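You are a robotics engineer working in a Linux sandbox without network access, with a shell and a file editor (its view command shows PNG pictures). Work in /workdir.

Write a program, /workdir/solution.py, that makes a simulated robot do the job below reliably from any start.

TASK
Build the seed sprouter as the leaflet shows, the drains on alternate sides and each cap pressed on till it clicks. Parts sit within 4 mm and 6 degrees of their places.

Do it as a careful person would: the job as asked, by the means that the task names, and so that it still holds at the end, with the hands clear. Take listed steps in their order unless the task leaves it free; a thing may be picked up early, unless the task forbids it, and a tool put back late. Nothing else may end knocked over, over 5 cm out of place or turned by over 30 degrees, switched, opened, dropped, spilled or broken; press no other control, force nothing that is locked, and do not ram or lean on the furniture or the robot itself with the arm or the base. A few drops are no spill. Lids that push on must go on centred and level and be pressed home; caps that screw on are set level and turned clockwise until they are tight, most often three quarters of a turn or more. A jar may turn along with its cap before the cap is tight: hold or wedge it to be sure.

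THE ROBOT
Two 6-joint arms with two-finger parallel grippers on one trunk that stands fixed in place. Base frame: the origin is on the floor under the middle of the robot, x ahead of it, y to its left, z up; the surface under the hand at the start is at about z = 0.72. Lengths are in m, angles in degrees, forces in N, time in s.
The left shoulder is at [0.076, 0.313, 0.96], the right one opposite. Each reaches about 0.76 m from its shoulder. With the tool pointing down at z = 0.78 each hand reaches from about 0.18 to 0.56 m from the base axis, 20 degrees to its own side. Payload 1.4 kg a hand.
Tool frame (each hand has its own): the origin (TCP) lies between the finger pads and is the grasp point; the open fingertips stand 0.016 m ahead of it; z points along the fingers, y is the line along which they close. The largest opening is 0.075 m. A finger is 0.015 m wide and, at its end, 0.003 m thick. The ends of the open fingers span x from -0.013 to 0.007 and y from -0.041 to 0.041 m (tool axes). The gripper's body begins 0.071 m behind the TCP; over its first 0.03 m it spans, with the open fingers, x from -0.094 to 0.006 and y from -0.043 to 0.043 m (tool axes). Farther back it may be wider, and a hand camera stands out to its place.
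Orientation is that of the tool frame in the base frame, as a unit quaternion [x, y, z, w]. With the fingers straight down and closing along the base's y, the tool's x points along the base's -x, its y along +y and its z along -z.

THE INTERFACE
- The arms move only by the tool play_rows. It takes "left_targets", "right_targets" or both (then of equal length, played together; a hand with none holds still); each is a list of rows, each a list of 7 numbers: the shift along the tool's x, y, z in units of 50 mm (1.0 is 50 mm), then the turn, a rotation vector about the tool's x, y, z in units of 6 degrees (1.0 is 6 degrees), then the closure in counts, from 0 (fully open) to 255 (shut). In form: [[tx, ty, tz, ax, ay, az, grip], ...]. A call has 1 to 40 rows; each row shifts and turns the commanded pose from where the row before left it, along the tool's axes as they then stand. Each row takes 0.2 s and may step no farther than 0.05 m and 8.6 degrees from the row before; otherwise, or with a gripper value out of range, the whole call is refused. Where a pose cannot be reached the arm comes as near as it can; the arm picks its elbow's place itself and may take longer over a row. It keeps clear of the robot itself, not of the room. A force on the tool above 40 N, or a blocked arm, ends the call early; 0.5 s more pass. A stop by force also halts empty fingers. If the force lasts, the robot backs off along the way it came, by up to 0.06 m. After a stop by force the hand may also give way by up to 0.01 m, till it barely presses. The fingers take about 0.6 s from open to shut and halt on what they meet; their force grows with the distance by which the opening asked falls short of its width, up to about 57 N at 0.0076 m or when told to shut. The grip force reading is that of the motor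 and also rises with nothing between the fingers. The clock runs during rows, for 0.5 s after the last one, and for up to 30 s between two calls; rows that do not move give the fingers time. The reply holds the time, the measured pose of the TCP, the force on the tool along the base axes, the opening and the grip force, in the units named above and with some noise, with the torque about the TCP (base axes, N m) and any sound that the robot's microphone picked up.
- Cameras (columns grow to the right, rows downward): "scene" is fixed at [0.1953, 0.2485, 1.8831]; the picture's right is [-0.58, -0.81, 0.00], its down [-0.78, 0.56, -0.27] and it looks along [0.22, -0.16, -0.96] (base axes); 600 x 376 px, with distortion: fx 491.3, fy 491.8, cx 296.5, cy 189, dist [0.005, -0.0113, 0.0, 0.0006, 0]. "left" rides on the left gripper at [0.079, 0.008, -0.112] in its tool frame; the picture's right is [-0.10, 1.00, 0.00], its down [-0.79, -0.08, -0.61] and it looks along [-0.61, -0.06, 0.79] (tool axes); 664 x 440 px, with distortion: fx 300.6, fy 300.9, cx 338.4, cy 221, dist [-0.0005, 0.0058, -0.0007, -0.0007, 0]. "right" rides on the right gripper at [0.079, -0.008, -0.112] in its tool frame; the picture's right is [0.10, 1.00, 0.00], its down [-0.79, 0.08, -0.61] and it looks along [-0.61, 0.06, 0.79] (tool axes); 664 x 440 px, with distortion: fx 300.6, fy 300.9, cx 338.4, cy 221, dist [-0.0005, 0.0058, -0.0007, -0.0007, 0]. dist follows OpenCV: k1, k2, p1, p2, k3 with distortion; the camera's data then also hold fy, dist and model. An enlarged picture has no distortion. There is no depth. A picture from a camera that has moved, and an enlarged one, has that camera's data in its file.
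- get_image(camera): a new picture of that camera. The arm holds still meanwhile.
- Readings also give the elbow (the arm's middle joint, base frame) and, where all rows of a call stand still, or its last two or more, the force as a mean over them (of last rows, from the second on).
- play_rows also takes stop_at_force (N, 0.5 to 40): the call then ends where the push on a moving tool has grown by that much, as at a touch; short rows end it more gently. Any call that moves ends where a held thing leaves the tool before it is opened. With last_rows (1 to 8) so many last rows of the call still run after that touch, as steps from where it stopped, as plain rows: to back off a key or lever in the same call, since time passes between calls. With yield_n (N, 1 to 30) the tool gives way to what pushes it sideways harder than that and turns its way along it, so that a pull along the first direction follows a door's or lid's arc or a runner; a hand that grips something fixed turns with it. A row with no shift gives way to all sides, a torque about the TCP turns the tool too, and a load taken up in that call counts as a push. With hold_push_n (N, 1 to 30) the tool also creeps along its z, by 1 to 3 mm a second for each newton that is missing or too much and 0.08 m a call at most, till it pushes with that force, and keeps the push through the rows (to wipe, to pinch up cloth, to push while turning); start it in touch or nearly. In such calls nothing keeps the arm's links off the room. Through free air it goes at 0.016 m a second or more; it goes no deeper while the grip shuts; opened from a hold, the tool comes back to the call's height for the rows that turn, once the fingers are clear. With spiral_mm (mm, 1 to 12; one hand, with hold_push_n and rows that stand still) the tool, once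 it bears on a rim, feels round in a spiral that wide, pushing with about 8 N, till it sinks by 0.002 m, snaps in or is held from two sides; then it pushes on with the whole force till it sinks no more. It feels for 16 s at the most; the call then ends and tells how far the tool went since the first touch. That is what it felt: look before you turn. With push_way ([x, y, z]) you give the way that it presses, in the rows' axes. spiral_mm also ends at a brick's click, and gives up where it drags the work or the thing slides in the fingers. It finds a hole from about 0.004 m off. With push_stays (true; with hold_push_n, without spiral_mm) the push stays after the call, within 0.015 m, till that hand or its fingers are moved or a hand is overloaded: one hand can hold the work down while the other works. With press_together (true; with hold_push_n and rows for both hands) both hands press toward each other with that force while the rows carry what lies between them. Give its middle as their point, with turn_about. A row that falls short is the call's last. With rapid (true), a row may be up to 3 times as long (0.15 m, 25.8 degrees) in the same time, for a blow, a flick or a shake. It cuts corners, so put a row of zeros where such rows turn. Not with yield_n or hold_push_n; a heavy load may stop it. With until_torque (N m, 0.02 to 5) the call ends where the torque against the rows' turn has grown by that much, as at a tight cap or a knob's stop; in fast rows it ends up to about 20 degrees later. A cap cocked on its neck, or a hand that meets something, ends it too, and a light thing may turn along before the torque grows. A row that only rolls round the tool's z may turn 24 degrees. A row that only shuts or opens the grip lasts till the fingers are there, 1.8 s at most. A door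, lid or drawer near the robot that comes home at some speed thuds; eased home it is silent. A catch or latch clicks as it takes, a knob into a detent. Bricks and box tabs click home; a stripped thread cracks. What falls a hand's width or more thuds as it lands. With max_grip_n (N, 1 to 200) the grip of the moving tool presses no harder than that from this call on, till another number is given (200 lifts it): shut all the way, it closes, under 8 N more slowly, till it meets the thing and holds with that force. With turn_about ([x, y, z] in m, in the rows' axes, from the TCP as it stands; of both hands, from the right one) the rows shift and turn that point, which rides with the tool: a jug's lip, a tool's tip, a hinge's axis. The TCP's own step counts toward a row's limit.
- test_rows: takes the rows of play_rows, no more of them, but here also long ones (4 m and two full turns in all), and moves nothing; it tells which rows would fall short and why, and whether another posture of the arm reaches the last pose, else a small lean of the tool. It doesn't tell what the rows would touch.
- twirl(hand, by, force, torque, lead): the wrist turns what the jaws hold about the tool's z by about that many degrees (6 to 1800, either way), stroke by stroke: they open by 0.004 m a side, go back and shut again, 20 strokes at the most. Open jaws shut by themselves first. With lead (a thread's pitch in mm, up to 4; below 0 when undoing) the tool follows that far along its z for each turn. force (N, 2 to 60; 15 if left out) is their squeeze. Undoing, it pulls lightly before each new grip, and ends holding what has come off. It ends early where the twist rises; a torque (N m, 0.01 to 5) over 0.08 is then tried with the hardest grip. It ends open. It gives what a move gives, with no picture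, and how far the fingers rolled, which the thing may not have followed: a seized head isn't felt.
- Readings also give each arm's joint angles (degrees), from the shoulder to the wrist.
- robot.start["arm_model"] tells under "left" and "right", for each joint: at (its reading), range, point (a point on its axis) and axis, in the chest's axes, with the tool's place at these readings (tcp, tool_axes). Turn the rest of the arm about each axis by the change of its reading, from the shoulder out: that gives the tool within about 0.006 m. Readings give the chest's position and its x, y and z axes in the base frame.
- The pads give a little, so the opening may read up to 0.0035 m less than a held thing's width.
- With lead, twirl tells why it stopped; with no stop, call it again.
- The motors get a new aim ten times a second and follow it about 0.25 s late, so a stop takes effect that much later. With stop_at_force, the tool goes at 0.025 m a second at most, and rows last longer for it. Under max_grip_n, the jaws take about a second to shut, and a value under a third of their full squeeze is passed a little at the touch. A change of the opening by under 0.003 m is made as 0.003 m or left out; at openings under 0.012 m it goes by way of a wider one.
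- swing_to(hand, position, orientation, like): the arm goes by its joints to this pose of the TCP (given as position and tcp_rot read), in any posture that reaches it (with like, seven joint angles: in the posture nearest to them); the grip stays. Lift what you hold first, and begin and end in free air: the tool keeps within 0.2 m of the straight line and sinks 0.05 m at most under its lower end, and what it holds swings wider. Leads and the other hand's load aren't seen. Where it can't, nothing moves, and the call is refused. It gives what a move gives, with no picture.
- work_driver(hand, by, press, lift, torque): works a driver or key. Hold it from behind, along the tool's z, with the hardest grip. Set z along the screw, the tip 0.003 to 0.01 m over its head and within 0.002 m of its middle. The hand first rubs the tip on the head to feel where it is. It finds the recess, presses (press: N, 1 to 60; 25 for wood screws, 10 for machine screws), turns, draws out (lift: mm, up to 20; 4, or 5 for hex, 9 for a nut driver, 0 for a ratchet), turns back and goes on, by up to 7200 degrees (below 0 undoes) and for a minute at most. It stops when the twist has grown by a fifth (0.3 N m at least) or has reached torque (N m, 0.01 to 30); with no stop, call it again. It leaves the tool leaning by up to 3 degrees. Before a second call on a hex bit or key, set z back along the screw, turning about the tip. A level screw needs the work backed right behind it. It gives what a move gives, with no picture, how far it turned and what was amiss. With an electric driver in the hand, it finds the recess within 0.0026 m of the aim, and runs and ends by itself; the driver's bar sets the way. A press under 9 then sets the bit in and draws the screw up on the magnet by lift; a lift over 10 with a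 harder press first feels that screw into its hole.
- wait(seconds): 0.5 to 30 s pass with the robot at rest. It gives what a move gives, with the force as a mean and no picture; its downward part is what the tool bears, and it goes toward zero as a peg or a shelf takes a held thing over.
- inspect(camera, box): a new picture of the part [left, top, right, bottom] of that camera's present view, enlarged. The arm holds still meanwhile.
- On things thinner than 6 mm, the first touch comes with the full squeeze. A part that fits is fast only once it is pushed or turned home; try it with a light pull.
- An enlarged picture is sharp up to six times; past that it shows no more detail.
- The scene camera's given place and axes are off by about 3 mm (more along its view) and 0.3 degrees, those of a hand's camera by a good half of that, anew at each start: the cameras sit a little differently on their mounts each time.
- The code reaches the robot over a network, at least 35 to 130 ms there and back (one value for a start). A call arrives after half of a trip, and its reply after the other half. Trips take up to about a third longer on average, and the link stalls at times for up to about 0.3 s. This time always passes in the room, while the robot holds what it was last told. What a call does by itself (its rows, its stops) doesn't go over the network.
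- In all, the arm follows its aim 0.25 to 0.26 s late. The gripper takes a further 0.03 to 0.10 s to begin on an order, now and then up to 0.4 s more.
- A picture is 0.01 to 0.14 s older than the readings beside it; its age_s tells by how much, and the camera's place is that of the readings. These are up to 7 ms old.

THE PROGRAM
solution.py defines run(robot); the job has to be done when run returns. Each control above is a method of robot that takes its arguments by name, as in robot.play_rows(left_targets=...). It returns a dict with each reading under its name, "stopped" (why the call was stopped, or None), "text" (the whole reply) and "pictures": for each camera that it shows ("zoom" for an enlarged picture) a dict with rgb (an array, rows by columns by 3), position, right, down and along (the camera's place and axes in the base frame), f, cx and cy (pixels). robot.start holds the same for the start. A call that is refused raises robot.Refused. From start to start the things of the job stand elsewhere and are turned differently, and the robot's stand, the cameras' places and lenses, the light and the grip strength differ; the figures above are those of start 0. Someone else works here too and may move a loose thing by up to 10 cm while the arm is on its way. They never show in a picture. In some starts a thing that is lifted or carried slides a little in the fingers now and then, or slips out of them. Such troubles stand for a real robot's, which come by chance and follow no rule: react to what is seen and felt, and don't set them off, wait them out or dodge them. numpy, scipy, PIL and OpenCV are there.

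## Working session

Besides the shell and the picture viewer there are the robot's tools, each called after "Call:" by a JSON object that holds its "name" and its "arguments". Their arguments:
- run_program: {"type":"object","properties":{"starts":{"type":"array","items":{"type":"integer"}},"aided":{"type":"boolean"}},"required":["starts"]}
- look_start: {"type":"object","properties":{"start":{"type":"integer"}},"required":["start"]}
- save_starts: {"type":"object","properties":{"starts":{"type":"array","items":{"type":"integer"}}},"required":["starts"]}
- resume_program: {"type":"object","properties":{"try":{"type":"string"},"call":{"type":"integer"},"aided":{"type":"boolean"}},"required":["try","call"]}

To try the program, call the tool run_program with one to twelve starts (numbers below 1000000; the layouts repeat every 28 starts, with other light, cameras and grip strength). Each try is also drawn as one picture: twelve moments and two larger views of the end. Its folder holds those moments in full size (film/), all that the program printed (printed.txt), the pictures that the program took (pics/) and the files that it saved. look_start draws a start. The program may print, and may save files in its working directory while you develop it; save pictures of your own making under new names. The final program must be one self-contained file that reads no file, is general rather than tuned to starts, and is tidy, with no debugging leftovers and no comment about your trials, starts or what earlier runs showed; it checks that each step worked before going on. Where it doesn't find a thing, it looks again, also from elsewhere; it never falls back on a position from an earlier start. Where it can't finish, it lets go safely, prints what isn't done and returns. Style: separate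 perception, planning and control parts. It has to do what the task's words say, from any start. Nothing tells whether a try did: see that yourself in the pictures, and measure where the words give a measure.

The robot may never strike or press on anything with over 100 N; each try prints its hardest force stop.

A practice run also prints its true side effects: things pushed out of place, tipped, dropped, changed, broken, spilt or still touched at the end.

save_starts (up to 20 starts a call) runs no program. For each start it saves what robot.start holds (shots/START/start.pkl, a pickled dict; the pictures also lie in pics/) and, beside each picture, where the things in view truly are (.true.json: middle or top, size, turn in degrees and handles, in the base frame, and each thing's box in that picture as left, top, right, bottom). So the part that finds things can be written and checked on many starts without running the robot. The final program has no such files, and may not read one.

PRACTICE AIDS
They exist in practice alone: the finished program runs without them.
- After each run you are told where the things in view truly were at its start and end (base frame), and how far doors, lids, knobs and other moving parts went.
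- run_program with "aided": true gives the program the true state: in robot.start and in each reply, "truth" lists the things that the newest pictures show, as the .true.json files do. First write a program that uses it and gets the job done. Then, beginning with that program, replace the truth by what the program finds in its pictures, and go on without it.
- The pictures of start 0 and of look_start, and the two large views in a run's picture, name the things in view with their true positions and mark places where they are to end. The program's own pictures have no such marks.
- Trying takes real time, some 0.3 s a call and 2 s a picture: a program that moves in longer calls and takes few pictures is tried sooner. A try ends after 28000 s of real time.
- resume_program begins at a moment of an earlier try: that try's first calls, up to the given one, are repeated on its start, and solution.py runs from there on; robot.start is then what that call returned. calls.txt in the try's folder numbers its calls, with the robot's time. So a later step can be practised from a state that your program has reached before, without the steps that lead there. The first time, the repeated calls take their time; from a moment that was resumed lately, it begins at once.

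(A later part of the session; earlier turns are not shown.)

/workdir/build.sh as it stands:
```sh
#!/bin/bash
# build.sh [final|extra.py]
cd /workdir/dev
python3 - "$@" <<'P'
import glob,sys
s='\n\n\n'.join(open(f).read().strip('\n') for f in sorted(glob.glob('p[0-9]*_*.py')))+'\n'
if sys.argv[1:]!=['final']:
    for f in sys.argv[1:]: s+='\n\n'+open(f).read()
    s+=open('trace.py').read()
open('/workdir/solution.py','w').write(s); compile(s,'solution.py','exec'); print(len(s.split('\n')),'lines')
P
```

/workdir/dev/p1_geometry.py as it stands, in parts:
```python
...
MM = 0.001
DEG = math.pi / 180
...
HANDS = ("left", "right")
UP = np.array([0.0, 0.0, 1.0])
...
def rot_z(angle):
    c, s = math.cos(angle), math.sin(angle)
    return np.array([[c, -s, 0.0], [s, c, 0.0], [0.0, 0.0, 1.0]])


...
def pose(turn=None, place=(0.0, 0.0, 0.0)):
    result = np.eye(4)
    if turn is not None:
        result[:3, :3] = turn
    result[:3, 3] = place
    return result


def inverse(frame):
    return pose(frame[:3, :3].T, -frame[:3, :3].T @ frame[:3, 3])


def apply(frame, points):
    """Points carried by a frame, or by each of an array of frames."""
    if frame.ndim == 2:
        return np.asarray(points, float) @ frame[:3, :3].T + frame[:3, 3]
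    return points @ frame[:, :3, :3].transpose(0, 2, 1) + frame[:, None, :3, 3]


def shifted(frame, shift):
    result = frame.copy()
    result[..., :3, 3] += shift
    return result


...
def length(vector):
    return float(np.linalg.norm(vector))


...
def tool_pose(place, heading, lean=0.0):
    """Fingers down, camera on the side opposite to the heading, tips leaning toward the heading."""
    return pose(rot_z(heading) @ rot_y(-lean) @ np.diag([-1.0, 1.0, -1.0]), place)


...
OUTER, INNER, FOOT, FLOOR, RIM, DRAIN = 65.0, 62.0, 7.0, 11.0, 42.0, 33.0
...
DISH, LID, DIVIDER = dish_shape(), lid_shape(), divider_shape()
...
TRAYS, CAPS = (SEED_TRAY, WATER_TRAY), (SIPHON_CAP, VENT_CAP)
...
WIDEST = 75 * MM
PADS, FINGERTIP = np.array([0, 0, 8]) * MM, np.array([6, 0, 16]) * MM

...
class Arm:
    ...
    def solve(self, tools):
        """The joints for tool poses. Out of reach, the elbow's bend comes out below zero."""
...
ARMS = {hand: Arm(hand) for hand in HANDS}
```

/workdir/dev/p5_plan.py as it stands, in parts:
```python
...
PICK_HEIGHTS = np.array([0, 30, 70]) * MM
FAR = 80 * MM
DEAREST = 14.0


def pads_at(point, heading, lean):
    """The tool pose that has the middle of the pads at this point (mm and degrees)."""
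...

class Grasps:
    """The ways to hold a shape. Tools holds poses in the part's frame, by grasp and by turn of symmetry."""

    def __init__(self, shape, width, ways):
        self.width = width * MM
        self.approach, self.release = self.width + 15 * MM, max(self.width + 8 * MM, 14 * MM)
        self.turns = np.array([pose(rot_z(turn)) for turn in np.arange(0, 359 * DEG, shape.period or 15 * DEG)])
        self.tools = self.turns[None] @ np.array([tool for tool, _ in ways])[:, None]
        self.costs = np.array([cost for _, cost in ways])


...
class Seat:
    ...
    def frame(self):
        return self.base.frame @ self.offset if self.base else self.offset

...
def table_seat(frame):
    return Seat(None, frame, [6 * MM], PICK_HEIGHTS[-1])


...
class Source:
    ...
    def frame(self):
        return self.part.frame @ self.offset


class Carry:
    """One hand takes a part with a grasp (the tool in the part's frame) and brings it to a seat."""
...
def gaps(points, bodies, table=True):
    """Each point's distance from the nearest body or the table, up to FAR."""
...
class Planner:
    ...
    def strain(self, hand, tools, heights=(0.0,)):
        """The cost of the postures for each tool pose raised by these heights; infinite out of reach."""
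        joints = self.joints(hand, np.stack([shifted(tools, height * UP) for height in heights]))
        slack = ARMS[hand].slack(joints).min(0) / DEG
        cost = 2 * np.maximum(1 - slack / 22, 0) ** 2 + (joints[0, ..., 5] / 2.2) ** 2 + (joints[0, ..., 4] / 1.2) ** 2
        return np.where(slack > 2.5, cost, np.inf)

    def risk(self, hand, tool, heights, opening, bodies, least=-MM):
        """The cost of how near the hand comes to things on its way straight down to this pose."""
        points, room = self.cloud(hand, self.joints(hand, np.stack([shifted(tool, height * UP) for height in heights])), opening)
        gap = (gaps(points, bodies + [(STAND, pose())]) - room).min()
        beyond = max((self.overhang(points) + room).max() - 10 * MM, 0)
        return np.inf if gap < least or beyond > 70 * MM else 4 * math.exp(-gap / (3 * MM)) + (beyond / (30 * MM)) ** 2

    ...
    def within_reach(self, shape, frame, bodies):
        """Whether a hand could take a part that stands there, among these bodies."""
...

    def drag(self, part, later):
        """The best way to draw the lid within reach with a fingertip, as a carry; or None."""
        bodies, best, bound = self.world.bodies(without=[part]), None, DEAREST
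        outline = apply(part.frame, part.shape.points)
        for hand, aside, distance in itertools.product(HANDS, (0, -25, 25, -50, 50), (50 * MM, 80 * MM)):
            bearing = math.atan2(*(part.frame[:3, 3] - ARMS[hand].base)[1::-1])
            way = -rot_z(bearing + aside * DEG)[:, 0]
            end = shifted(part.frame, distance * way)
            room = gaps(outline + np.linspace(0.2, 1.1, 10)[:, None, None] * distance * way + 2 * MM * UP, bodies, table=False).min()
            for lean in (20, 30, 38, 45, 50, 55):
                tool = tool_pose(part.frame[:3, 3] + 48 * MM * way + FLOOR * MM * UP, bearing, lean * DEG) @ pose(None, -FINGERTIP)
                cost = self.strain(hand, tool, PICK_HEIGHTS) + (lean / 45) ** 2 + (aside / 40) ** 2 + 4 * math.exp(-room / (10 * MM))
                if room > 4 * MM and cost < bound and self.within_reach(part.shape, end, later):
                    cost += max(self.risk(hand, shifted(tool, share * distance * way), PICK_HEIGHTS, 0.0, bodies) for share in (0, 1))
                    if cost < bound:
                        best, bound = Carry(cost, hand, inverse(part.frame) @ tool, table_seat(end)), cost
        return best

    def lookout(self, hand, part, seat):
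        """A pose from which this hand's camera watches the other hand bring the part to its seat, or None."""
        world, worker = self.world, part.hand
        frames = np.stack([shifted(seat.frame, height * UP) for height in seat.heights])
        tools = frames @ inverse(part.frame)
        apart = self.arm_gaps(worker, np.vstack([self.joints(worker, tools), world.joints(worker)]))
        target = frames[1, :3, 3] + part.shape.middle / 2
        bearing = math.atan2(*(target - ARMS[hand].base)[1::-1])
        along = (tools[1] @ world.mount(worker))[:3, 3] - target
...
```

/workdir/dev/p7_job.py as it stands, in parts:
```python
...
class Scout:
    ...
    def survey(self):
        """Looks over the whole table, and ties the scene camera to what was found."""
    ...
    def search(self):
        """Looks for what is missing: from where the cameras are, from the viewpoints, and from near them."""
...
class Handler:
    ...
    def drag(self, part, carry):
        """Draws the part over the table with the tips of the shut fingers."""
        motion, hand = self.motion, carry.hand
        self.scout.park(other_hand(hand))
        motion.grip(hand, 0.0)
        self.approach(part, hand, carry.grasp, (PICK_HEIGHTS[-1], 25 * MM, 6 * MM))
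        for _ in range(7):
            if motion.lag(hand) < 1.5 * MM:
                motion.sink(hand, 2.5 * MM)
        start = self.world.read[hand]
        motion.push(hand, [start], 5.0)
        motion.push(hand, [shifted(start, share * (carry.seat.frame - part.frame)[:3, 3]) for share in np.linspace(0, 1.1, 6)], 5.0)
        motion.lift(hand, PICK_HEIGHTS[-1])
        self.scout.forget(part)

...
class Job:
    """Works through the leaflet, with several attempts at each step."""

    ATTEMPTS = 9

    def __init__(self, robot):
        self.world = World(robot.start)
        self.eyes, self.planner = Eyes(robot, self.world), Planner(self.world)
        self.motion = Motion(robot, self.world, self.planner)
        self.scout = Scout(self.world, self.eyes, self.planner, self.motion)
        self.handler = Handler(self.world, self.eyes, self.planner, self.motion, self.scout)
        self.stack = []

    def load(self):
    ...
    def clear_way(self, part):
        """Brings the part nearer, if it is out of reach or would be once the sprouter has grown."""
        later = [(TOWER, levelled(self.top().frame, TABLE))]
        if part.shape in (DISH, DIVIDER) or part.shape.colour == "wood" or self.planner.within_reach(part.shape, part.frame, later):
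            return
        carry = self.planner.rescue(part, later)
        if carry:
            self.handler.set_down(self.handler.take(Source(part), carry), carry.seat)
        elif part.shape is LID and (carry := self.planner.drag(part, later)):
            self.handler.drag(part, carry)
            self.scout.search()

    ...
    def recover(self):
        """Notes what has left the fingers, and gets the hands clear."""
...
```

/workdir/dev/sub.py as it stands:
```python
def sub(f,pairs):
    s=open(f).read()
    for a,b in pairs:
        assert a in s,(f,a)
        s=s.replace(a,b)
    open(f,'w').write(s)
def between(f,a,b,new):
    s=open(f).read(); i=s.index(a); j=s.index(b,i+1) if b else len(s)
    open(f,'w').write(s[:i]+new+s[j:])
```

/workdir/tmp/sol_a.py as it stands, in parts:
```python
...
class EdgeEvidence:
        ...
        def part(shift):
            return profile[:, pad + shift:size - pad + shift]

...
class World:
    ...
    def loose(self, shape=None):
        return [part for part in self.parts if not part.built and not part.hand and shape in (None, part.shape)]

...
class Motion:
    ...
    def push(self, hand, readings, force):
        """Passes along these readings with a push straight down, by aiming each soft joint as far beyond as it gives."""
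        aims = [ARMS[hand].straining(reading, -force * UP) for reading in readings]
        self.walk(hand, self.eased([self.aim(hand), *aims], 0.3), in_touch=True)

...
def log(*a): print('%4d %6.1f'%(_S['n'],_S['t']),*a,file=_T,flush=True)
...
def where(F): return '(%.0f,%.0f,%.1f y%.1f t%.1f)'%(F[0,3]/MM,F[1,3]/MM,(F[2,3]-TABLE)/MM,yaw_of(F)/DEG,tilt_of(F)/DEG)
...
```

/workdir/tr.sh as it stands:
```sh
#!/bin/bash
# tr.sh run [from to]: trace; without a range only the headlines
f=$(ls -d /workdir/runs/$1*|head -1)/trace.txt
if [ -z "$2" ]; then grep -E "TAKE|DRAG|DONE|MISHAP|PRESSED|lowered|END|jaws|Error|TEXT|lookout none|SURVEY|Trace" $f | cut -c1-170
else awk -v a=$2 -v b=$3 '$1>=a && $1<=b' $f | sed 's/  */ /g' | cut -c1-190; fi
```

```bash
cd /workdir/dev; python3 - <<'E'
from sub import *
between('p5_plan.py','    def drag(self, part, later):','    def lookout(','''    def drag(self, part, later):
        """The best way to draw a lid or cap within reach by pressing on it with the fingertips, as a carry; or None."""
        bodies, best, bound = self.world.bodies(without=[part]), None, DEAREST
        outline = apply(part.frame, part.shape.points)
        for hand, aside, distance in itertools.product(HANDS, (0, -25, 25, -50, 50), (45 * MM, 70 * MM, 95 * MM)):
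            bearing = math.atan2(*(part.frame[:3, 3] - ARMS[hand].base)[1::-1])
            way = -rot_z(bearing + aside * DEG)[:, 0]
            end = shifted(part.frame, distance * way)
            room = gaps(outline + np.linspace(0.2, 1.1, 10)[:, None, None] * distance * way, bodies, table=False).min()
            spot = part.frame[:3, 3] + part.shape.size[2] * UP - 2.5 * MM * way
            if part.shape is LID:
                corners = apply(part.frame, [(x * 46 * MM, y * 46 * MM, FLOOR * MM) for x in (-1, 1) for y in (-1, 1)])
                spot = corners[np.argmax(corners @ way)]
            tools = np.array([tips_at(spot, bearing, lean, roll) for lean, roll in DRAG_STANCES])
            costs = self.strain(hand, tools, PICK_HEIGHTS) + [(lean / 40) ** 2 for lean, _ in DRAG_STANCES]
            costs += (aside / 40) ** 2 + distance / (50 * MM) + 4 * math.exp(-room / (10 * MM))
            if room > 4 * MM and costs.min() < bound and self.within_reach(part.shape, shifted(end, -10 * MM * way), later):
                for tool, cost in zip(tools[costs < bound], costs[costs < bound]):
                    cost += max(self.risk(hand, shifted(tool, share * distance * way), PICK_HEIGHTS, 0.0, bodies) for share in (0, 0.5, 1))
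                    if cost < bound:
                        best, bound = Carry(cost, hand, inverse(part.frame) @ tool, table_seat(end)), cost
        return best

''')
sub('p5_plan.py',[('''class Grasps:''','''def tips_at(point, heading, lean, roll):
    """The tool pose that has the lowest place of the shut fingertips at this point (lean and roll in degrees)."""
    tool = tool_pose(point, heading, lean * DEG) @ pose(rot_z(roll * DEG))
    heights = FINGERTIPS @ tool[2, :3]
    return tool @ pose(None, -FINGERTIPS[heights < heights.min() + 1.5 * MM].mean(0))


class Grasps:'''),('DEAREST = 14.0\n','''DEAREST = 14.0
# Leans and rolls at which the rubber of the fingertips, and not their hard shell, bears on a level face.
DRAG_STANCES = [(25, 0), (35, 0)] + [(lean, roll) for lean in (30, 38, 45, 52, 58) for roll in (-110, -90, 90, 110)]
''')])
sub('p1_geometry.py',[('PADS, FINGERTIP = np.array([0, 0, 8]) * MM, np.array([6, 0, 16]) * MM','PADS = np.array([0, 0, 8]) * MM\nFINGERTIPS = np.array(list(itertools.product((-4, 6), (-3, 3), (16,)))) * MM')])
sub('p7_job.py',[('motion.push(hand, [start], 5.0)','motion.push(hand, [start], 3.0)'),
('''for share in np.linspace(0, 1.1, 6)], 5.0)''','''for share in np.linspace(0, 1.1, 6)], 3.0)'''),
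('''        elif part.shape is LID and (carry := self.planner.drag(part, later)):
''','''        elif part.shape in (LID, *CAPS) and self.drags < self.DRAGS and (carry := self.planner.drag(part, later)):
            self.drags += 1
'''),('    ATTEMPTS = 9\n','    ATTEMPTS, DRAGS = 9, 7\n'),('        self.stack = []\n','        self.stack, self.drags = [], 0\n')])
E
cat > x_drag.py <<'E'
def _xrun(self):
    w,m,H,P=self.world,self.motion,self.handler,self.planner
    self.scout.survey()
    far=lambda p:-min(length((p.frame[:3,3]-ARMS[h].base)[:2]) for h in HANDS)
    todo=[p for p in sorted(w.loose(),key=far) if p.shape in (LID,*CAPS)][:4]
    for k,p in enumerate(todo):
        global DRAG_STANCES
        if k: DRAG_STANCES=[(l,r) for l,r in DRAG_STANCES if l>=(45,52,58)[k-1]]
        c=P.drag(p,[])
        if not c: log('VARIANT none',p.shape.name,where(p.frame)); continue
        try:
            H.drag(p,c); self.scout.search()
            log('VARIANT',p.shape.name,where(p.frame),'->',where(w.parts[-1].frame),'wanted',where(c.seat.frame),'J',np.round(ARMS[c.hand].solve(p.frame@c.grasp)/DEG),self.scout.missing)
        except Mishap as e:
            self.recover(); self.scout.search()
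Job.run=_xrun
E
cd ..; ./build.sh x_drag.py
```

```text
2106 lines
```

Call:
{"name": "run_program", "arguments": {"starts": [5,8,7]}}

```text
start 5: the program ran to its end; ended at 296 s after 313 calls; force stops 0; side effects: none; picture: runs/016_start5/film.png
truly, at the start (base frame, m): green seed tray middle [0.453, 0.259, 0.741], turned -89.0 degrees; white tray divider middle [0.44, -0.227, 0.739], turned -94.0 degrees; green seed tray middle [0.341, 0.448, 0.741], turned 97.0 degrees; white tray divider middle [0.437, -0.267, 0.739], turned -94.0 degrees; green seed tray middle [0.333, 0.618, 0.741], turned -11.0 degrees; white tray divider middle [0.434, -0.307, 0.739], turned -94.0 degrees; blue water tray middle [0.432, -0.068, 0.741], turned -93.0 degrees; sprouter lid middle [0.793, -0.2, 0.74], turned -21.0 degrees; red siphon cap middle [0.694, 0.508, 0.73], turned 6.0 degrees; red siphon cap middle [0.465, 0.489, 0.73], turned 83.0 degrees; red siphon cap middle [0.467, 0.435, 0.73], turned 23.0 degrees; red siphon cap middle [0.685, 0.47, 0.73], turned -107.0 degrees; yellow vent cap middle [0.615, 0.177, 0.728], turned -56.0 degrees; white drip dish middle [0.472, 0.1, 0.743], turned -90.0 degrees; divider holder middle [0.437, -0.267, 0.728], turned -94.0 degrees
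truly, at the end (base frame, m): green seed tray middle [0.453, 0.259, 0.741], turned -89.0 degrees; white tray divider middle [0.44, -0.227, 0.739], turned -94.0 degrees; green seed tray middle [0.341, 0.448, 0.741], turned 97.0 degrees; white tray divider middle [0.437, -0.267, 0.739], turned -94.0 degrees; white tray divider middle [0.434, -0.307, 0.739], turned -94.0 degrees; blue water tray middle [0.432, -0.068, 0.741], turned -93.0 degrees; sprouter lid middle [0.754, -0.208, 0.74], turned -21.0 degrees; red siphon cap middle [0.686, 0.512, 0.729], turned 91.0 degrees; red siphon cap middle [0.465, 0.489, 0.73], turned 83.0 degrees; red siphon cap middle [0.467, 0.435, 0.73], turned 23.0 degrees; red siphon cap middle [0.645, 0.461, 0.73], turned -109.0 degrees; yellow vent cap middle [0.615, 0.177, 0.728], turned -56.0 degrees; froth sieve middle [0.447, -0.4, 0.734], turned -90.0 degrees; feed hopper middle [0.567, -0.4, 0.741], turned -90.0 degrees; juicer lid middle [0.472, -0.532, 0.768], turned 90.0 degrees; divider holder middle [0.437, -0.267, 0.728], turned -94.0 degrees

start 8: the program ran to its end; ended at 301 s after 341 calls; force stops 0; side effects: none; picture: runs/016_start8/film.png
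truly, at the start (base frame, m): green seed tray middle [0.432, 0.176, 0.741], turned -175.0 degrees; white tray divider middle [0.342, -0.242, 0.739], turned -111.0 degrees; green seed tray middle [0.408, 0.332, 0.741], turned -87.0 degrees; white tray divider middle [0.327, -0.279, 0.739], turned -111.0 degrees; green seed tray middle [0.341, 0.508, 0.741], turned 38.0 degrees; white tray divider middle [0.313, -0.316, 0.739], turned -111.0 degrees; blue water tray middle [0.494, -0.177, 0.741], turned 177.0 degrees; sprouter lid middle [0.613, -0.356, 0.74], turned 166.0 degrees; red siphon cap middle [0.542, 0.327, 0.73], turned -175.0 degrees; red siphon cap middle [0.758, 0.289, 0.73], turned -35.0 degrees; red siphon cap middle [0.599, 0.108, 0.73], turned 141.0 degrees; red siphon cap middle [0.598, 0.411, 0.73], turned -74.0 degrees; yellow vent cap middle [0.53, 0.377, 0.728], turned 44.0 degrees; white drip dish middle [0.422, 0.0, 0.743], turned -90.0 degrees; divider holder middle [0.327, -0.279, 0.728], turned -111.0 degrees
truly, at the end (base frame, m): green seed tray middle [0.432, 0.176, 0.741], turned -175.0 degrees; white tray divider middle [0.342, -0.242, 0.739], turned -111.0 degrees; green seed tray middle [0.408, 0.332, 0.741], turned -87.0 degrees; white tray divider middle [0.327, -0.279, 0.739], turned -111.0 degrees; green seed tray middle [0.341, 0.508, 0.741], turned 38.0 degrees; white tray divider middle [0.313, -0.316, 0.739], turned -111.0 degrees; blue water tray middle [0.494, -0.177, 0.741], turned 177.0 degrees; sprouter lid middle [0.598, -0.358, 0.74], turned 163.0 degrees; red siphon cap middle [0.542, 0.327, 0.73], turned -175.0 degrees; red siphon cap middle [0.713, 0.292, 0.73], turned -35.0 degrees; red siphon cap middle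 [0.591, 0.09, 0.729], turned 148.0 degrees; red siphon cap middle [0.598, 0.411, 0.73], turned -74.0 degrees; yellow vent cap middle [0.53, 0.377, 0.728], turned 44.0 degrees; divider holder middle [0.327, -0.279, 0.728], turned -111.0 degrees; froth sieve middle [0.397, -0.5, 0.734], turned -90.0 degrees; feed hopper middle [0.524, -0.505, 0.741], turned -90.0 degrees

start 7: the program ran to its end; ended at 253 s after 292 calls; force stops 0; side effects: none; picture: runs/016_start7/film.png
truly, at the start (base frame, m): green seed tray middle [0.434, 0.28, 0.741], turned -10.0 degrees; white tray divider middle [0.476, -0.194, 0.739], turned -89.0 degrees; green seed tray middle [0.496, 0.447, 0.741], turned -1.0 degrees; white tray divider middle [0.476, -0.234, 0.739], turned -89.0 degrees; green seed tray middle [0.412, 0.629, 0.741], turned -130.0 degrees; white tray divider middle [0.477, -0.274, 0.739], turned -89.0 degrees; blue water tray middle [0.434, -0.074, 0.741], turned -84.0 degrees; sprouter lid middle [0.734, -0.194, 0.74], turned -60.0 degrees; red siphon cap middle [0.598, 0.36, 0.73], turned -17.0 degrees; red siphon cap middle [0.648, 0.147, 0.73], turned -9.0 degrees; red siphon cap middle [0.582, 0.241, 0.73], turned 113.0 degrees; red siphon cap middle [0.539, 0.249, 0.73], turned -127.0 degrees; yellow vent cap middle [0.711, 0.417, 0.728], turned 161.0 degrees; juicer lid middle [0.472, -0.532, 0.768], turned 90.0 degrees; froth sieve middle [0.447, -0.4, 0.734], turned -90.0 degrees; grey pulp cup middle [0.452, -0.665, 0.767], turned -90.0 degrees
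truly, at the end (base frame, m): green seed tray middle [0.434, 0.28, 0.741], turned -10.0 degrees; white tray divider middle [0.476, -0.194, 0.739], turned -89.0 degrees; green seed tray middle [0.496, 0.447, 0.741], turned -1.0 degrees; white tray divider middle [0.476, -0.234, 0.739], turned -89.0 degrees; green seed tray middle [0.412, 0.629, 0.741], turned -130.0 degrees; white tray divider middle [0.477, -0.274, 0.739], turned -89.0 degrees; blue water tray middle [0.434, -0.074, 0.741], turned -84.0 degrees; sprouter lid middle [0.689, -0.2, 0.74], turned -60.0 degrees; red siphon cap middle [0.598, 0.36, 0.73], turned -17.0 degrees; red siphon cap middle [0.614, 0.169, 0.73], turned -6.0 degrees; red siphon cap middle [0.582, 0.241, 0.73], turned 113.0 degrees; red siphon cap middle [0.539, 0.249, 0.73], turned -127.0 degrees; yellow vent cap middle [0.694, 0.417, 0.734], turned 111.0 degrees; froth sieve middle [0.447, -0.4, 0.734], turned -90.0 degrees; divider holder middle [0.476, -0.234, 0.728], turned -89.0 degrees; juicer lid middle [0.472, -0.532, 0.768], turned 90.0 degrees
```

```bash
cd /workdir; for s in 5 8 7; do grep -E "VARIANT|MISHAP|DRAG|SURVEY|pushed" runs/016_start$s/trace.txt | cut -c1-210; done
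```

```text
  61   49.5 SURVEY missing [] errors ['[-9.2 -0.7 -3.6|-0.9 2.0 -0.9]', '[-8.7 1.4 -5.0|1.5 4.0 -1.1]']
  61   49.5 DRAG lid (784,-198,-0.0 y69.1 t0.0) right lean 38 cost 2.5 to (740,-204,-0.0 y69.1 t0.0)
  75   69.5   pushed 3.0 F [5.  2.7 3.3] drift [1.5 -1.6 -0.4|-0.1 -0.4 -0.4]
  76   71.5   pushed 3.0 F [3.5 0.6 3.5] drift [3.2 -0.9 -0.1|-0.2 -0.7 -0.3]
  81   74.0 VARIANT lid (783,-198,0.0 y69.0 t0.0) -> (744,-206,-0.0 y69.1 t0.0) wanted (740,-204,-0.0 y69.1 t0.0) J [ 11.  76.  34.  32.   2. -88.] []
  81   74.0 DRAG siphon cap (689,509,-0.0 y-0.0 t0.0) left lean 45 cost 3.6 to (644,514,-0.0 y-0.0 t0.0)
  97   98.2   pushed 3.0 F [-2.6 -0.5  4. ] drift [0.0 -0.4 -1.1|-0.0 -0.2 -0.0]
  98  100.0   pushed 3.0 F [ 3.1  1.  -1.9] drift [-11.4 -4.1 -17.0|-1.3 3.1 0.4]
 200  192.6 VARIANT siphon cap (683,510,-0.0 y-0.0 t0.0) -> (742,-207,0.0 y69.1 t0.0) wanted (644,514,-0.0 y-0.0 t0.0) J [14. 69. 52. 14. -3. 87.] [<<run_path>.Shape object at 0x7f444759d010>]
 200  192.6 DRAG siphon cap (674,470,-0.0 y0.0 t0.0) left lean 52 cost 3.1 to (631,458,-0.0 y0.0 t0.0)
 212  210.1   pushed 3.0 F [-1.5 -0.1  4.8] drift [-1.0 0.5 -1.9|0.1 -0.1 0.0]
 213  212.1   pushed 3.0 F [4.1 0.1 0.7] drift [1.6 0.9 -1.1|0.5 -0.5 -0.2]
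 313  294.9 VARIANT siphon cap (674,470,-0.0 y0.0 t0.0) -> (635,458,0.0 y0.0 t0.0) wanted (631,458,-0.0 y0.0 t0.0) J [10. 65. 69. -5. -4. 87.] [<<run_path>.Shape object at 0x7f444759d010>]
 313  294.9 VARIANT none vent cap (604,176,-0.0 y0.0 t0.0)
  60   45.0 SURVEY missing [] errors ['[4.1 2.6 3.0|2.5 -1.9 -4.2]', '[0.5 -0.2 2.1|-0.9 1.0 -2.5]']
  60   45.0 DRAG siphon cap (765,291,-0.0 y-0.0 t0.0) left lean 58 cost 3.5 to (720,291,-0.0 y-0.0 t0.0)
  71   60.9   pushed 3.0 F [2.1 0.2 1. ] drift [-1.1 0.1 -2.2|-0.0 0.3 0.1]
  72   62.9   pushed 3.0 F [ 4.7 -0.7 -0.1] drift [-1.1 -0.1 -2.5|0.1 0.7 -0.3]
  75   65.2 VARIANT siphon cap (768,290,-0.0 y-0.0 t0.0) -> (722,292,-0.0 y-0.0 t0.0) wanted (720,291,-0.0 y-0.0 t0.0) J [-5. 80. 41.  1. -4. 88.] []
  75   65.2 DRAG siphon cap (606,109,-0.0 y0.0 t0.0) right lean 45 cost 3.1 to (585,69,-0.0 y0.0 t0.0)
  89   89.0   pushed 3.0 F [-1.  -1.3  3.6] drift [1.1 -0.9 -0.9|0.2 -0.4 -0.3]
  90   91.0   pushed 3.0 F [ 2.9  1.1 -1.3] drift [-8.2 -7.4 -15.6|-2.1 2.7 -0.3]
 210  187.6 VARIANT siphon cap (606,108,0.0 y0.0 t0.0) -> (722,290,-0.0 y-0.0 t0.0) wanted (585,69,-0.0 y0.0 t0.0) J [32. 76. 38. 21. -3. 87.] [<<run_path>.Shape object at 0x7f9159f9d010>]
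 210  187.6 DRAG lid (615,-356,0.1 y76.2 t0.0) right lean 52 cost 4.5 to (570,-352,0.1 y76.2 t0.0)
 226  209.3   pushed 3.0 F [-0.8  0.8  1.6] drift [-4.2 -1.0 -4.7|-0.2 1.1 0.1]
 227  211.5   pushed 3.0 F [ 0.9 -0.2 -3.7] drift [-6.6 -1.7 -11.2|0.0 2.4 -0.3]
 341  300.4 VARIANT lid (614,-358,0.1 y76.1 t0.0) -> (598,-360,0.0 y72.8 t0.0) wanted (570,-352,0.1 y76.2 t0.0) J [-19.  51. 108. -30. -10.  82.] [<<run_path>.Shape object at 0x7f9159f9d010>]
 341  300.4 VARIANT none siphon cap (604,409,-0.0 y-0.0 t0.0)
  58   45.0 SURVEY missing [] errors ['[8.7 -2.1 -1.5|-1.6 -2.3 3.9]', '[1.2 -4.6 -1.3|-0.1 1.2 0.8]']
  58   45.0 DRAG lid (735,-202,0.0 y29.1 t0.0) right lean 30 cost 2.0 to (691,-209,0.0 y29.1 t0.0)
  69   59.4   pushed 3.0 F [4.  1.2 0.1] drift [-5.6 0.5 -5.7|-0.1 2.0 -0.1]
  70   61.4   pushed 3.0 F [ 4.6  2.  -0.3] drift [-3.3 1.3 -6.7|-0.0 1.6 0.1]
  76   63.8 VARIANT lid (734,-202,0.0 y29.1 t0.0) -> (690,-206,0.0 y29.8 t0.0) wanted (691,-209,0.0 y29.1 t0.0) J [ 16.  70.  42.  38.   4. -83.] []
  76   63.8 DRAG vent cap (716,409,-0.0 y0.0 t0.0) left lean 45 cost 2.8 to (672,401,-0.0 y0.0 t0.0)
  89   84.1   pushed 3.0 F [-3.6  0.1  3.9] drift [-0.4 -1.2 -0.9|0.0 0.0 0.0]
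  90   86.0   pushed 3.0 F [ 3.7  1.3 -1.9] drift [-10.1 -1.8 -14.6|-0.5 3.1 -0.0]
 194  162.2 VARIANT vent cap (718,408,-0.1 y0.0 t0.0) -> (689,-211,0.0 y29.6 t0.0) wanted (672,401,-0.0 y0.0 t0.0) J [ 5. 72. 47. 16. -3. 87.] [<<run_path>.Shape object at 0x7fc65c09a7a0>]
 194  162.2 DRAG siphon cap (653,136,-0.0 y0.0 t0.0) left lean 52 cost 3.9 to (618,166,-0.0 y0.0 t0.0)
 211  181.3   pushed 3.0 F [1.1 0.1 3.1] drift [-1.5 0.0 -1.1|0.2 -0.2 0.4]
 212  183.3   pushed 3.0 F [ 3.3 -1.6  1.3] drift [0.2 -3.2 -1.1|-0.9 -0.2 0.2]
 292  252.5 VARIANT siphon cap (653,136,0.0 y0.0 t0.0) -> (702,404,0.0 y0.0 t0.0) wanted (618,166,-0.0 y0.0 t0.0) J [-10.  61.  77. -10.   4. -87.] []
 292  252.5 VARIANT none siphon cap (606,350,0.0 y-0.0 t0.0)
```

```bash
cd /workdir
./tr.sh 014_start3 | grep -n -B3 -A6 "left the tool" | cut -c1-200
```

```text
36- 497  559.6   PRESSED clicked True
37- 501  563.6 DONE siphon cap rel [0.0 0.0 0.0|0.0 0.0 0.0] at (476,58,120.6 y-45.5 t0.4)
38- 501  563.6 TAKE water tray (456,-64,0.1 y-96.1 t0.0) right lean 0 cost 5.0 RELAY
39: 519  600.1    TEXT stopped in row 9 (right hand): the held thing left the tool; the commanded pose is now the measured one
40: 519  600.1 MISHAP the right arm was stopped: stopped in row 9 (right hand): the held thing left the tool; the commanded pose is now the measured one
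41- 525  602.2 TAKE water tray (283,7,0.0 y-6.2 t0.0) left lean 20 cost 1.4 
42- 555  644.7   lowered [0.3 0.0 -0.4|0.0 -0.1 0.2] lag 2.8
43- 563  649.0 DONE water tray rel [0.4 -0.2 -0.2|-0.0 0.0 0.1] at (477,91,144.2 y89.5 t0.4)
44- 563  649.0 TAKE siphon cap (570,192,-0.0 y0.0 t0.0) left lean 45 cost 4.9 
45- 590  690.4   lowered [0.6 -0.2 1.1|0.2 -0.6 0.0] lag 1.6
46- 595  694.4    TEXT heard: snap
```

```bash
cd /workdir; ./tr.sh 014_start3 508 526; ./tr.sh 014_start3 | tail -14; cat runs/014_start3/printed.txt
```

```text
 508 582.1 fit r x3.7 lid n56 m0.98 0.55 r0.00 [0.1 0.4 -0.6|0.1 -0.1 0.1] sd [1.0 0.9 1.3|0.4 0.4 0.3]
 509 582.1 fit r x2.4 divider holder n65 m0.74 0.83 r0.00 [0.3 0.7 -0.2|-0.0 0.3 0.1] sd [0.7 0.6 0.9|0.3 0.3 0.3]
 509 582.1 fit r x2.4 divider holder n66 m0.97 0.72 r0.00 [0.7 0.6 -1.1|0.2 -0.1 0.3] sd [4.3 4.3 0.9|0.3 0.4 2.8]
 509 582.1 loosen divider holder 3.0
 510 584.7 play r 8 d=41.3 g194 (451.0 -115.5 67.0) F [0.1, -0.4, 1.1] o=18.0 
 511 584.7 fit r x1.5 water tray n154 m0.97 0.76 r0.81 [-0.8 -0.0 -0.3|-0.1 0.2 0.0] sd [1.9 1.8 1.8|0.6 0.6 0.6]
 512 586.8 play r 7 d=30.0 g194 (452.0 -115.6 37.4) F [0.9, 1.2, 1.2] o=18.0 
 513 586.8 fit r x1.3 water tray n129 m0.95 0.69 r0.78 [-0.4 0.2 0.0|0.0 0.1 0.0] sd [1.6 1.5 1.6|0.6 0.6 0.6]
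 514 588.1 play r 2 d=0.0 g255 (451.3 -115.8 36.7) F [-2.1, -1.2, 1.8] o=2.3 
 515 590.3 play r 8 d=70.0 g255 (450.2 -116.6 102.9) F [1.2, -0.3, -2.2] o=2.3 
 516 590.3 fit r x1.3 water tray n104 m0.95 0.77 r0.80 [-0.7 0.6 -0.1|-0.1 0.2 -0.1] sd [1.9 0.8 1.8|0.7 1.5 0.7]
 516 590.3 held off plan [0.7 0.1 -0.4|0.1 0.0 0.1]
 517 597.0 play r 27 d=91.6 g255 (338.9 12.6 111.7) F [-0.3, 0.3, 0.5] o=2.3 
 518 597.0 fit r x1.3 water tray n104 m0.95 0.81 r0.77 [-0.1 -0.1 -0.0|0.0 -0.1 -0.0] sd [0.5 0.6 0.6|0.4 0.4 0.3]
 518 597.0 bring to 6.0 from [0.9 -1.4 73.9|0.3 -0.2 -0.2]
 519 600.1 play r 10 d=68.2 g255 (344.1 16.1 49.2) F [0.1, 0.0, 1.7] o=0.0 stopped in row 9 (right hand): the held thing left the tool; the commanded pose is now the measured one
 519 600.1 TEXT stopped in row 9 (right hand): the held thing left the tool; the commanded pose is now the measured one
 519 600.1 MISHAP the right arm was stopped: stopped in row 9 (right hand): the held thing left the tool; the commanded pose is now the measured one
 520 602.2 play r 7 d=55.0 g255 (344.0 15.2 100.8) F [-0.8, -1.1, -1.1] o=0.0 
 522 602.2 fit l x5.3 divider n81 m0.95 0.00 r0.00 [1.9 3.6 -1.5|-0.3 -0.0 0.4] sd [6.0 5.2 6.3|1.3 1.1 1.1]
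 523 602.2 fit l x3.7 seed tray n142 m0.94 0.69 r0.61 [-0.9 -1.5 -1.4|-0.1 0.3 -0.3] sd [5.9 3.2 3.1|0.7 0.8 0.8]
 524 602.2 fit r x1.0 water tray n143 m0.97 0.59 r0.05 [0.3 0.0 1.4|0.2 0.2 -0.2] sd [4.2 4.3 3.3|1.1 1.1 3.0]
 525 602.2 fit r x1.6 water tray n143 m0.97 0.61 r0.07 [0.1 0.0 0.2|0.1 0.0 0.0] sd [1.0 0.8 1.5|0.8 0.9 0.6]
 525 602.2 fit r x1.6 water tray n143 m0.97 0.61 r0.07 [-0.0 0.0 0.0|0.0 0.0 0.0] sd [1.0 1.0 1.0|0.5 0.5 0.5]
 525 602.2 fit r x1.6 water tray n143 m0.97 0.64 r0.07 [-0.1 0.0 -0.1|0.0 0.1 0.0] sd [1.0 1.0 1.0|0.5 0.5 0.5]
 525 602.2 fit r x1.6 water tray n143 m0.97 0.59 r0.08 [-0.1 0.0 -0.1|0.0 0.1 0.0] sd [1.0 1.0 1.0|0.5 0.5 0.5]
 525 602.2 fit r x1.6 water tray n143 m0.96 0.81 r0.79 [-0.1 0.1 -0.0|0.1 0.1 0.0] sd [1.0 1.0 1.0|0.5 0.5 0.5]
 525 602.2 ADD water tray (283,8,0.0 y-6.2 t0.0)
 525 602.2 TAKE water tray (283,7,0.0 y-6.2 t0.0) left lean 20 cost 1.4 
 526 609.0 play r 20 d=420.7 g255 (293.7 -331.7 273.7) F [2.6, 0.6, 1.8] o=0.0 
 595  694.4    TEXT heard: snap
 596  696.4   PRESSED clicked True
 600  700.4 DONE siphon cap rel [0.0 0.0 0.0|0.0 0.0 0.0] at (477,124,155.1 y89.5 t0.4)
 600  700.4 TAKE lid (591,-244,0.0 y-3.3 t0.1) right lean 38 cost 3.5 
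 604  709.5 MISHAP the lid is not where it was
 608  709.5 TAKE lid (633,-162,-0.0 y85.9 t0.0) right lean 45 cost 3.5 
 640  746.9   lowered [-0.1 1.3 -0.2|0.1 -0.2 0.0] lag 2.3
 648  750.0 DONE lid rel [0.6 0.2 -0.0|0.0 -0.1 -0.1] at (478,91,179.2 y89.2 t0.4)
 648  750.0 TAKE vent cap (651,282,-0.0 y0.0 t0.0) left lean 30 cost 3.6 
 675  785.2   lowered [1.2 0.1 1.8|-0.2 -0.5 -0.0] lag 2.0
 680  789.1    TEXT heard: snap
 681  790.7   PRESSED clicked True
 685  794.5 DONE vent cap rel [0.0 0.0 0.0|0.0 0.0 0.0] at (478,91,209.4 y-30.9 t0.4)
 687  802.3 END cpu 94
the right arm was stopped: stopped in row 9 (right hand): the held thing left the tool; the commanded pose is now the measured one
the lid is not where it was
The sprouter is built.
```

```bash
cd /workdir; for s in 2 13 5 8 1; do echo == $s; grep -E "MISHAP" runs/014_start$s/trace.txt | cut -c1-110; done; ./tr.sh 014_start2 | grep -B3 -A3 "does not go"
```

```text
== 2
 505  519.2 MISHAP the siphon cap does not go in
 612  635.4 MISHAP the siphon cap does not go in
== 13
 234  227.8 MISHAP the siphon cap does not go in
 423  423.7 MISHAP the siphon cap does not go in
== 5
 448  477.4 MISHAP the siphon cap does not line up
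 467  486.7 MISHAP the siphon cap does not line up
 486  496.1 MISHAP the siphon cap does not line up
 911  993.5 MISHAP no lid is within reach
 935 1025.1 MISHAP no lid is within reach
 955 1053.1 MISHAP no lid is within reach
 975 1083.8 MISHAP no lid is within reach
 997 1116.2 MISHAP no lid is within reach
1017 1147.2 MISHAP no lid is within reach
1037 1178.8 MISHAP no lid is within reach
1057 1210.6 MISHAP no lid is within reach
1078 1243.2 MISHAP no lid is within reach
== 8
  93   77.8 MISHAP the seed tray does not go in
 498  535.1 MISHAP the siphon cap does not line up
 569  615.0 MISHAP no siphon cap is within reach
 569  615.0 MISHAP no siphon cap is within reach
 569  615.0 MISHAP no siphon cap is within reach
 569  615.0 MISHAP no siphon cap is within reach
 569  615.0 MISHAP no siphon cap is within reach
 569  615.0 MISHAP no siphon cap is within reach
 569  615.0 MISHAP no siphon cap is within reach
 569  615.0 MISHAP no siphon cap is within reach
 569  615.0 MISHAP no siphon cap is within reach
== 1
 372  380.3 MISHAP the seed tray does not sit right
 464  470.9 DONE divider rel [0.1 0.2 -0.5|-0.2 0.0 -0.0] at (416,2,120.6 y90.7 t0.3)
 464  470.9 TAKE siphon cap (486,359,-0.0 y-0.0 t0.0) left lean 20 cost 2.2 
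 502  517.6   lowered [-0.0 -0.6 8.3|-0.0 0.1 -0.0] lag 5.9
 505  519.2 MISHAP the siphon cap does not go in
 521  533.2   lowered [-0.5 -0.3 0.8|-0.2 -0.2 -0.0] lag 3.3
 526  537.5    TEXT heard: snap
 527  539.0   PRESSED clicked True
--
 578  594.2 DONE water tray rel [0.0 -0.7 -0.0|-0.0 0.0 -0.0] at (416,1,145.2 y90.8 t0.2)
 578  594.2 TAKE siphon cap (638,210,-0.0 y-0.0 t0.0) left lean 30 cost 3.2 
 609  633.8   lowered [-1.2 -2.2 8.4|-0.4 -0.1 -0.0] lag 6.6
 612  635.4 MISHAP the siphon cap does not go in
 632  652.8   lowered [0.5 0.0 0.7|-0.2 -0.2 -0.0] lag 1.3
 637  656.6    TEXT heard: snap
 638  658.2   PRESSED clicked True
```

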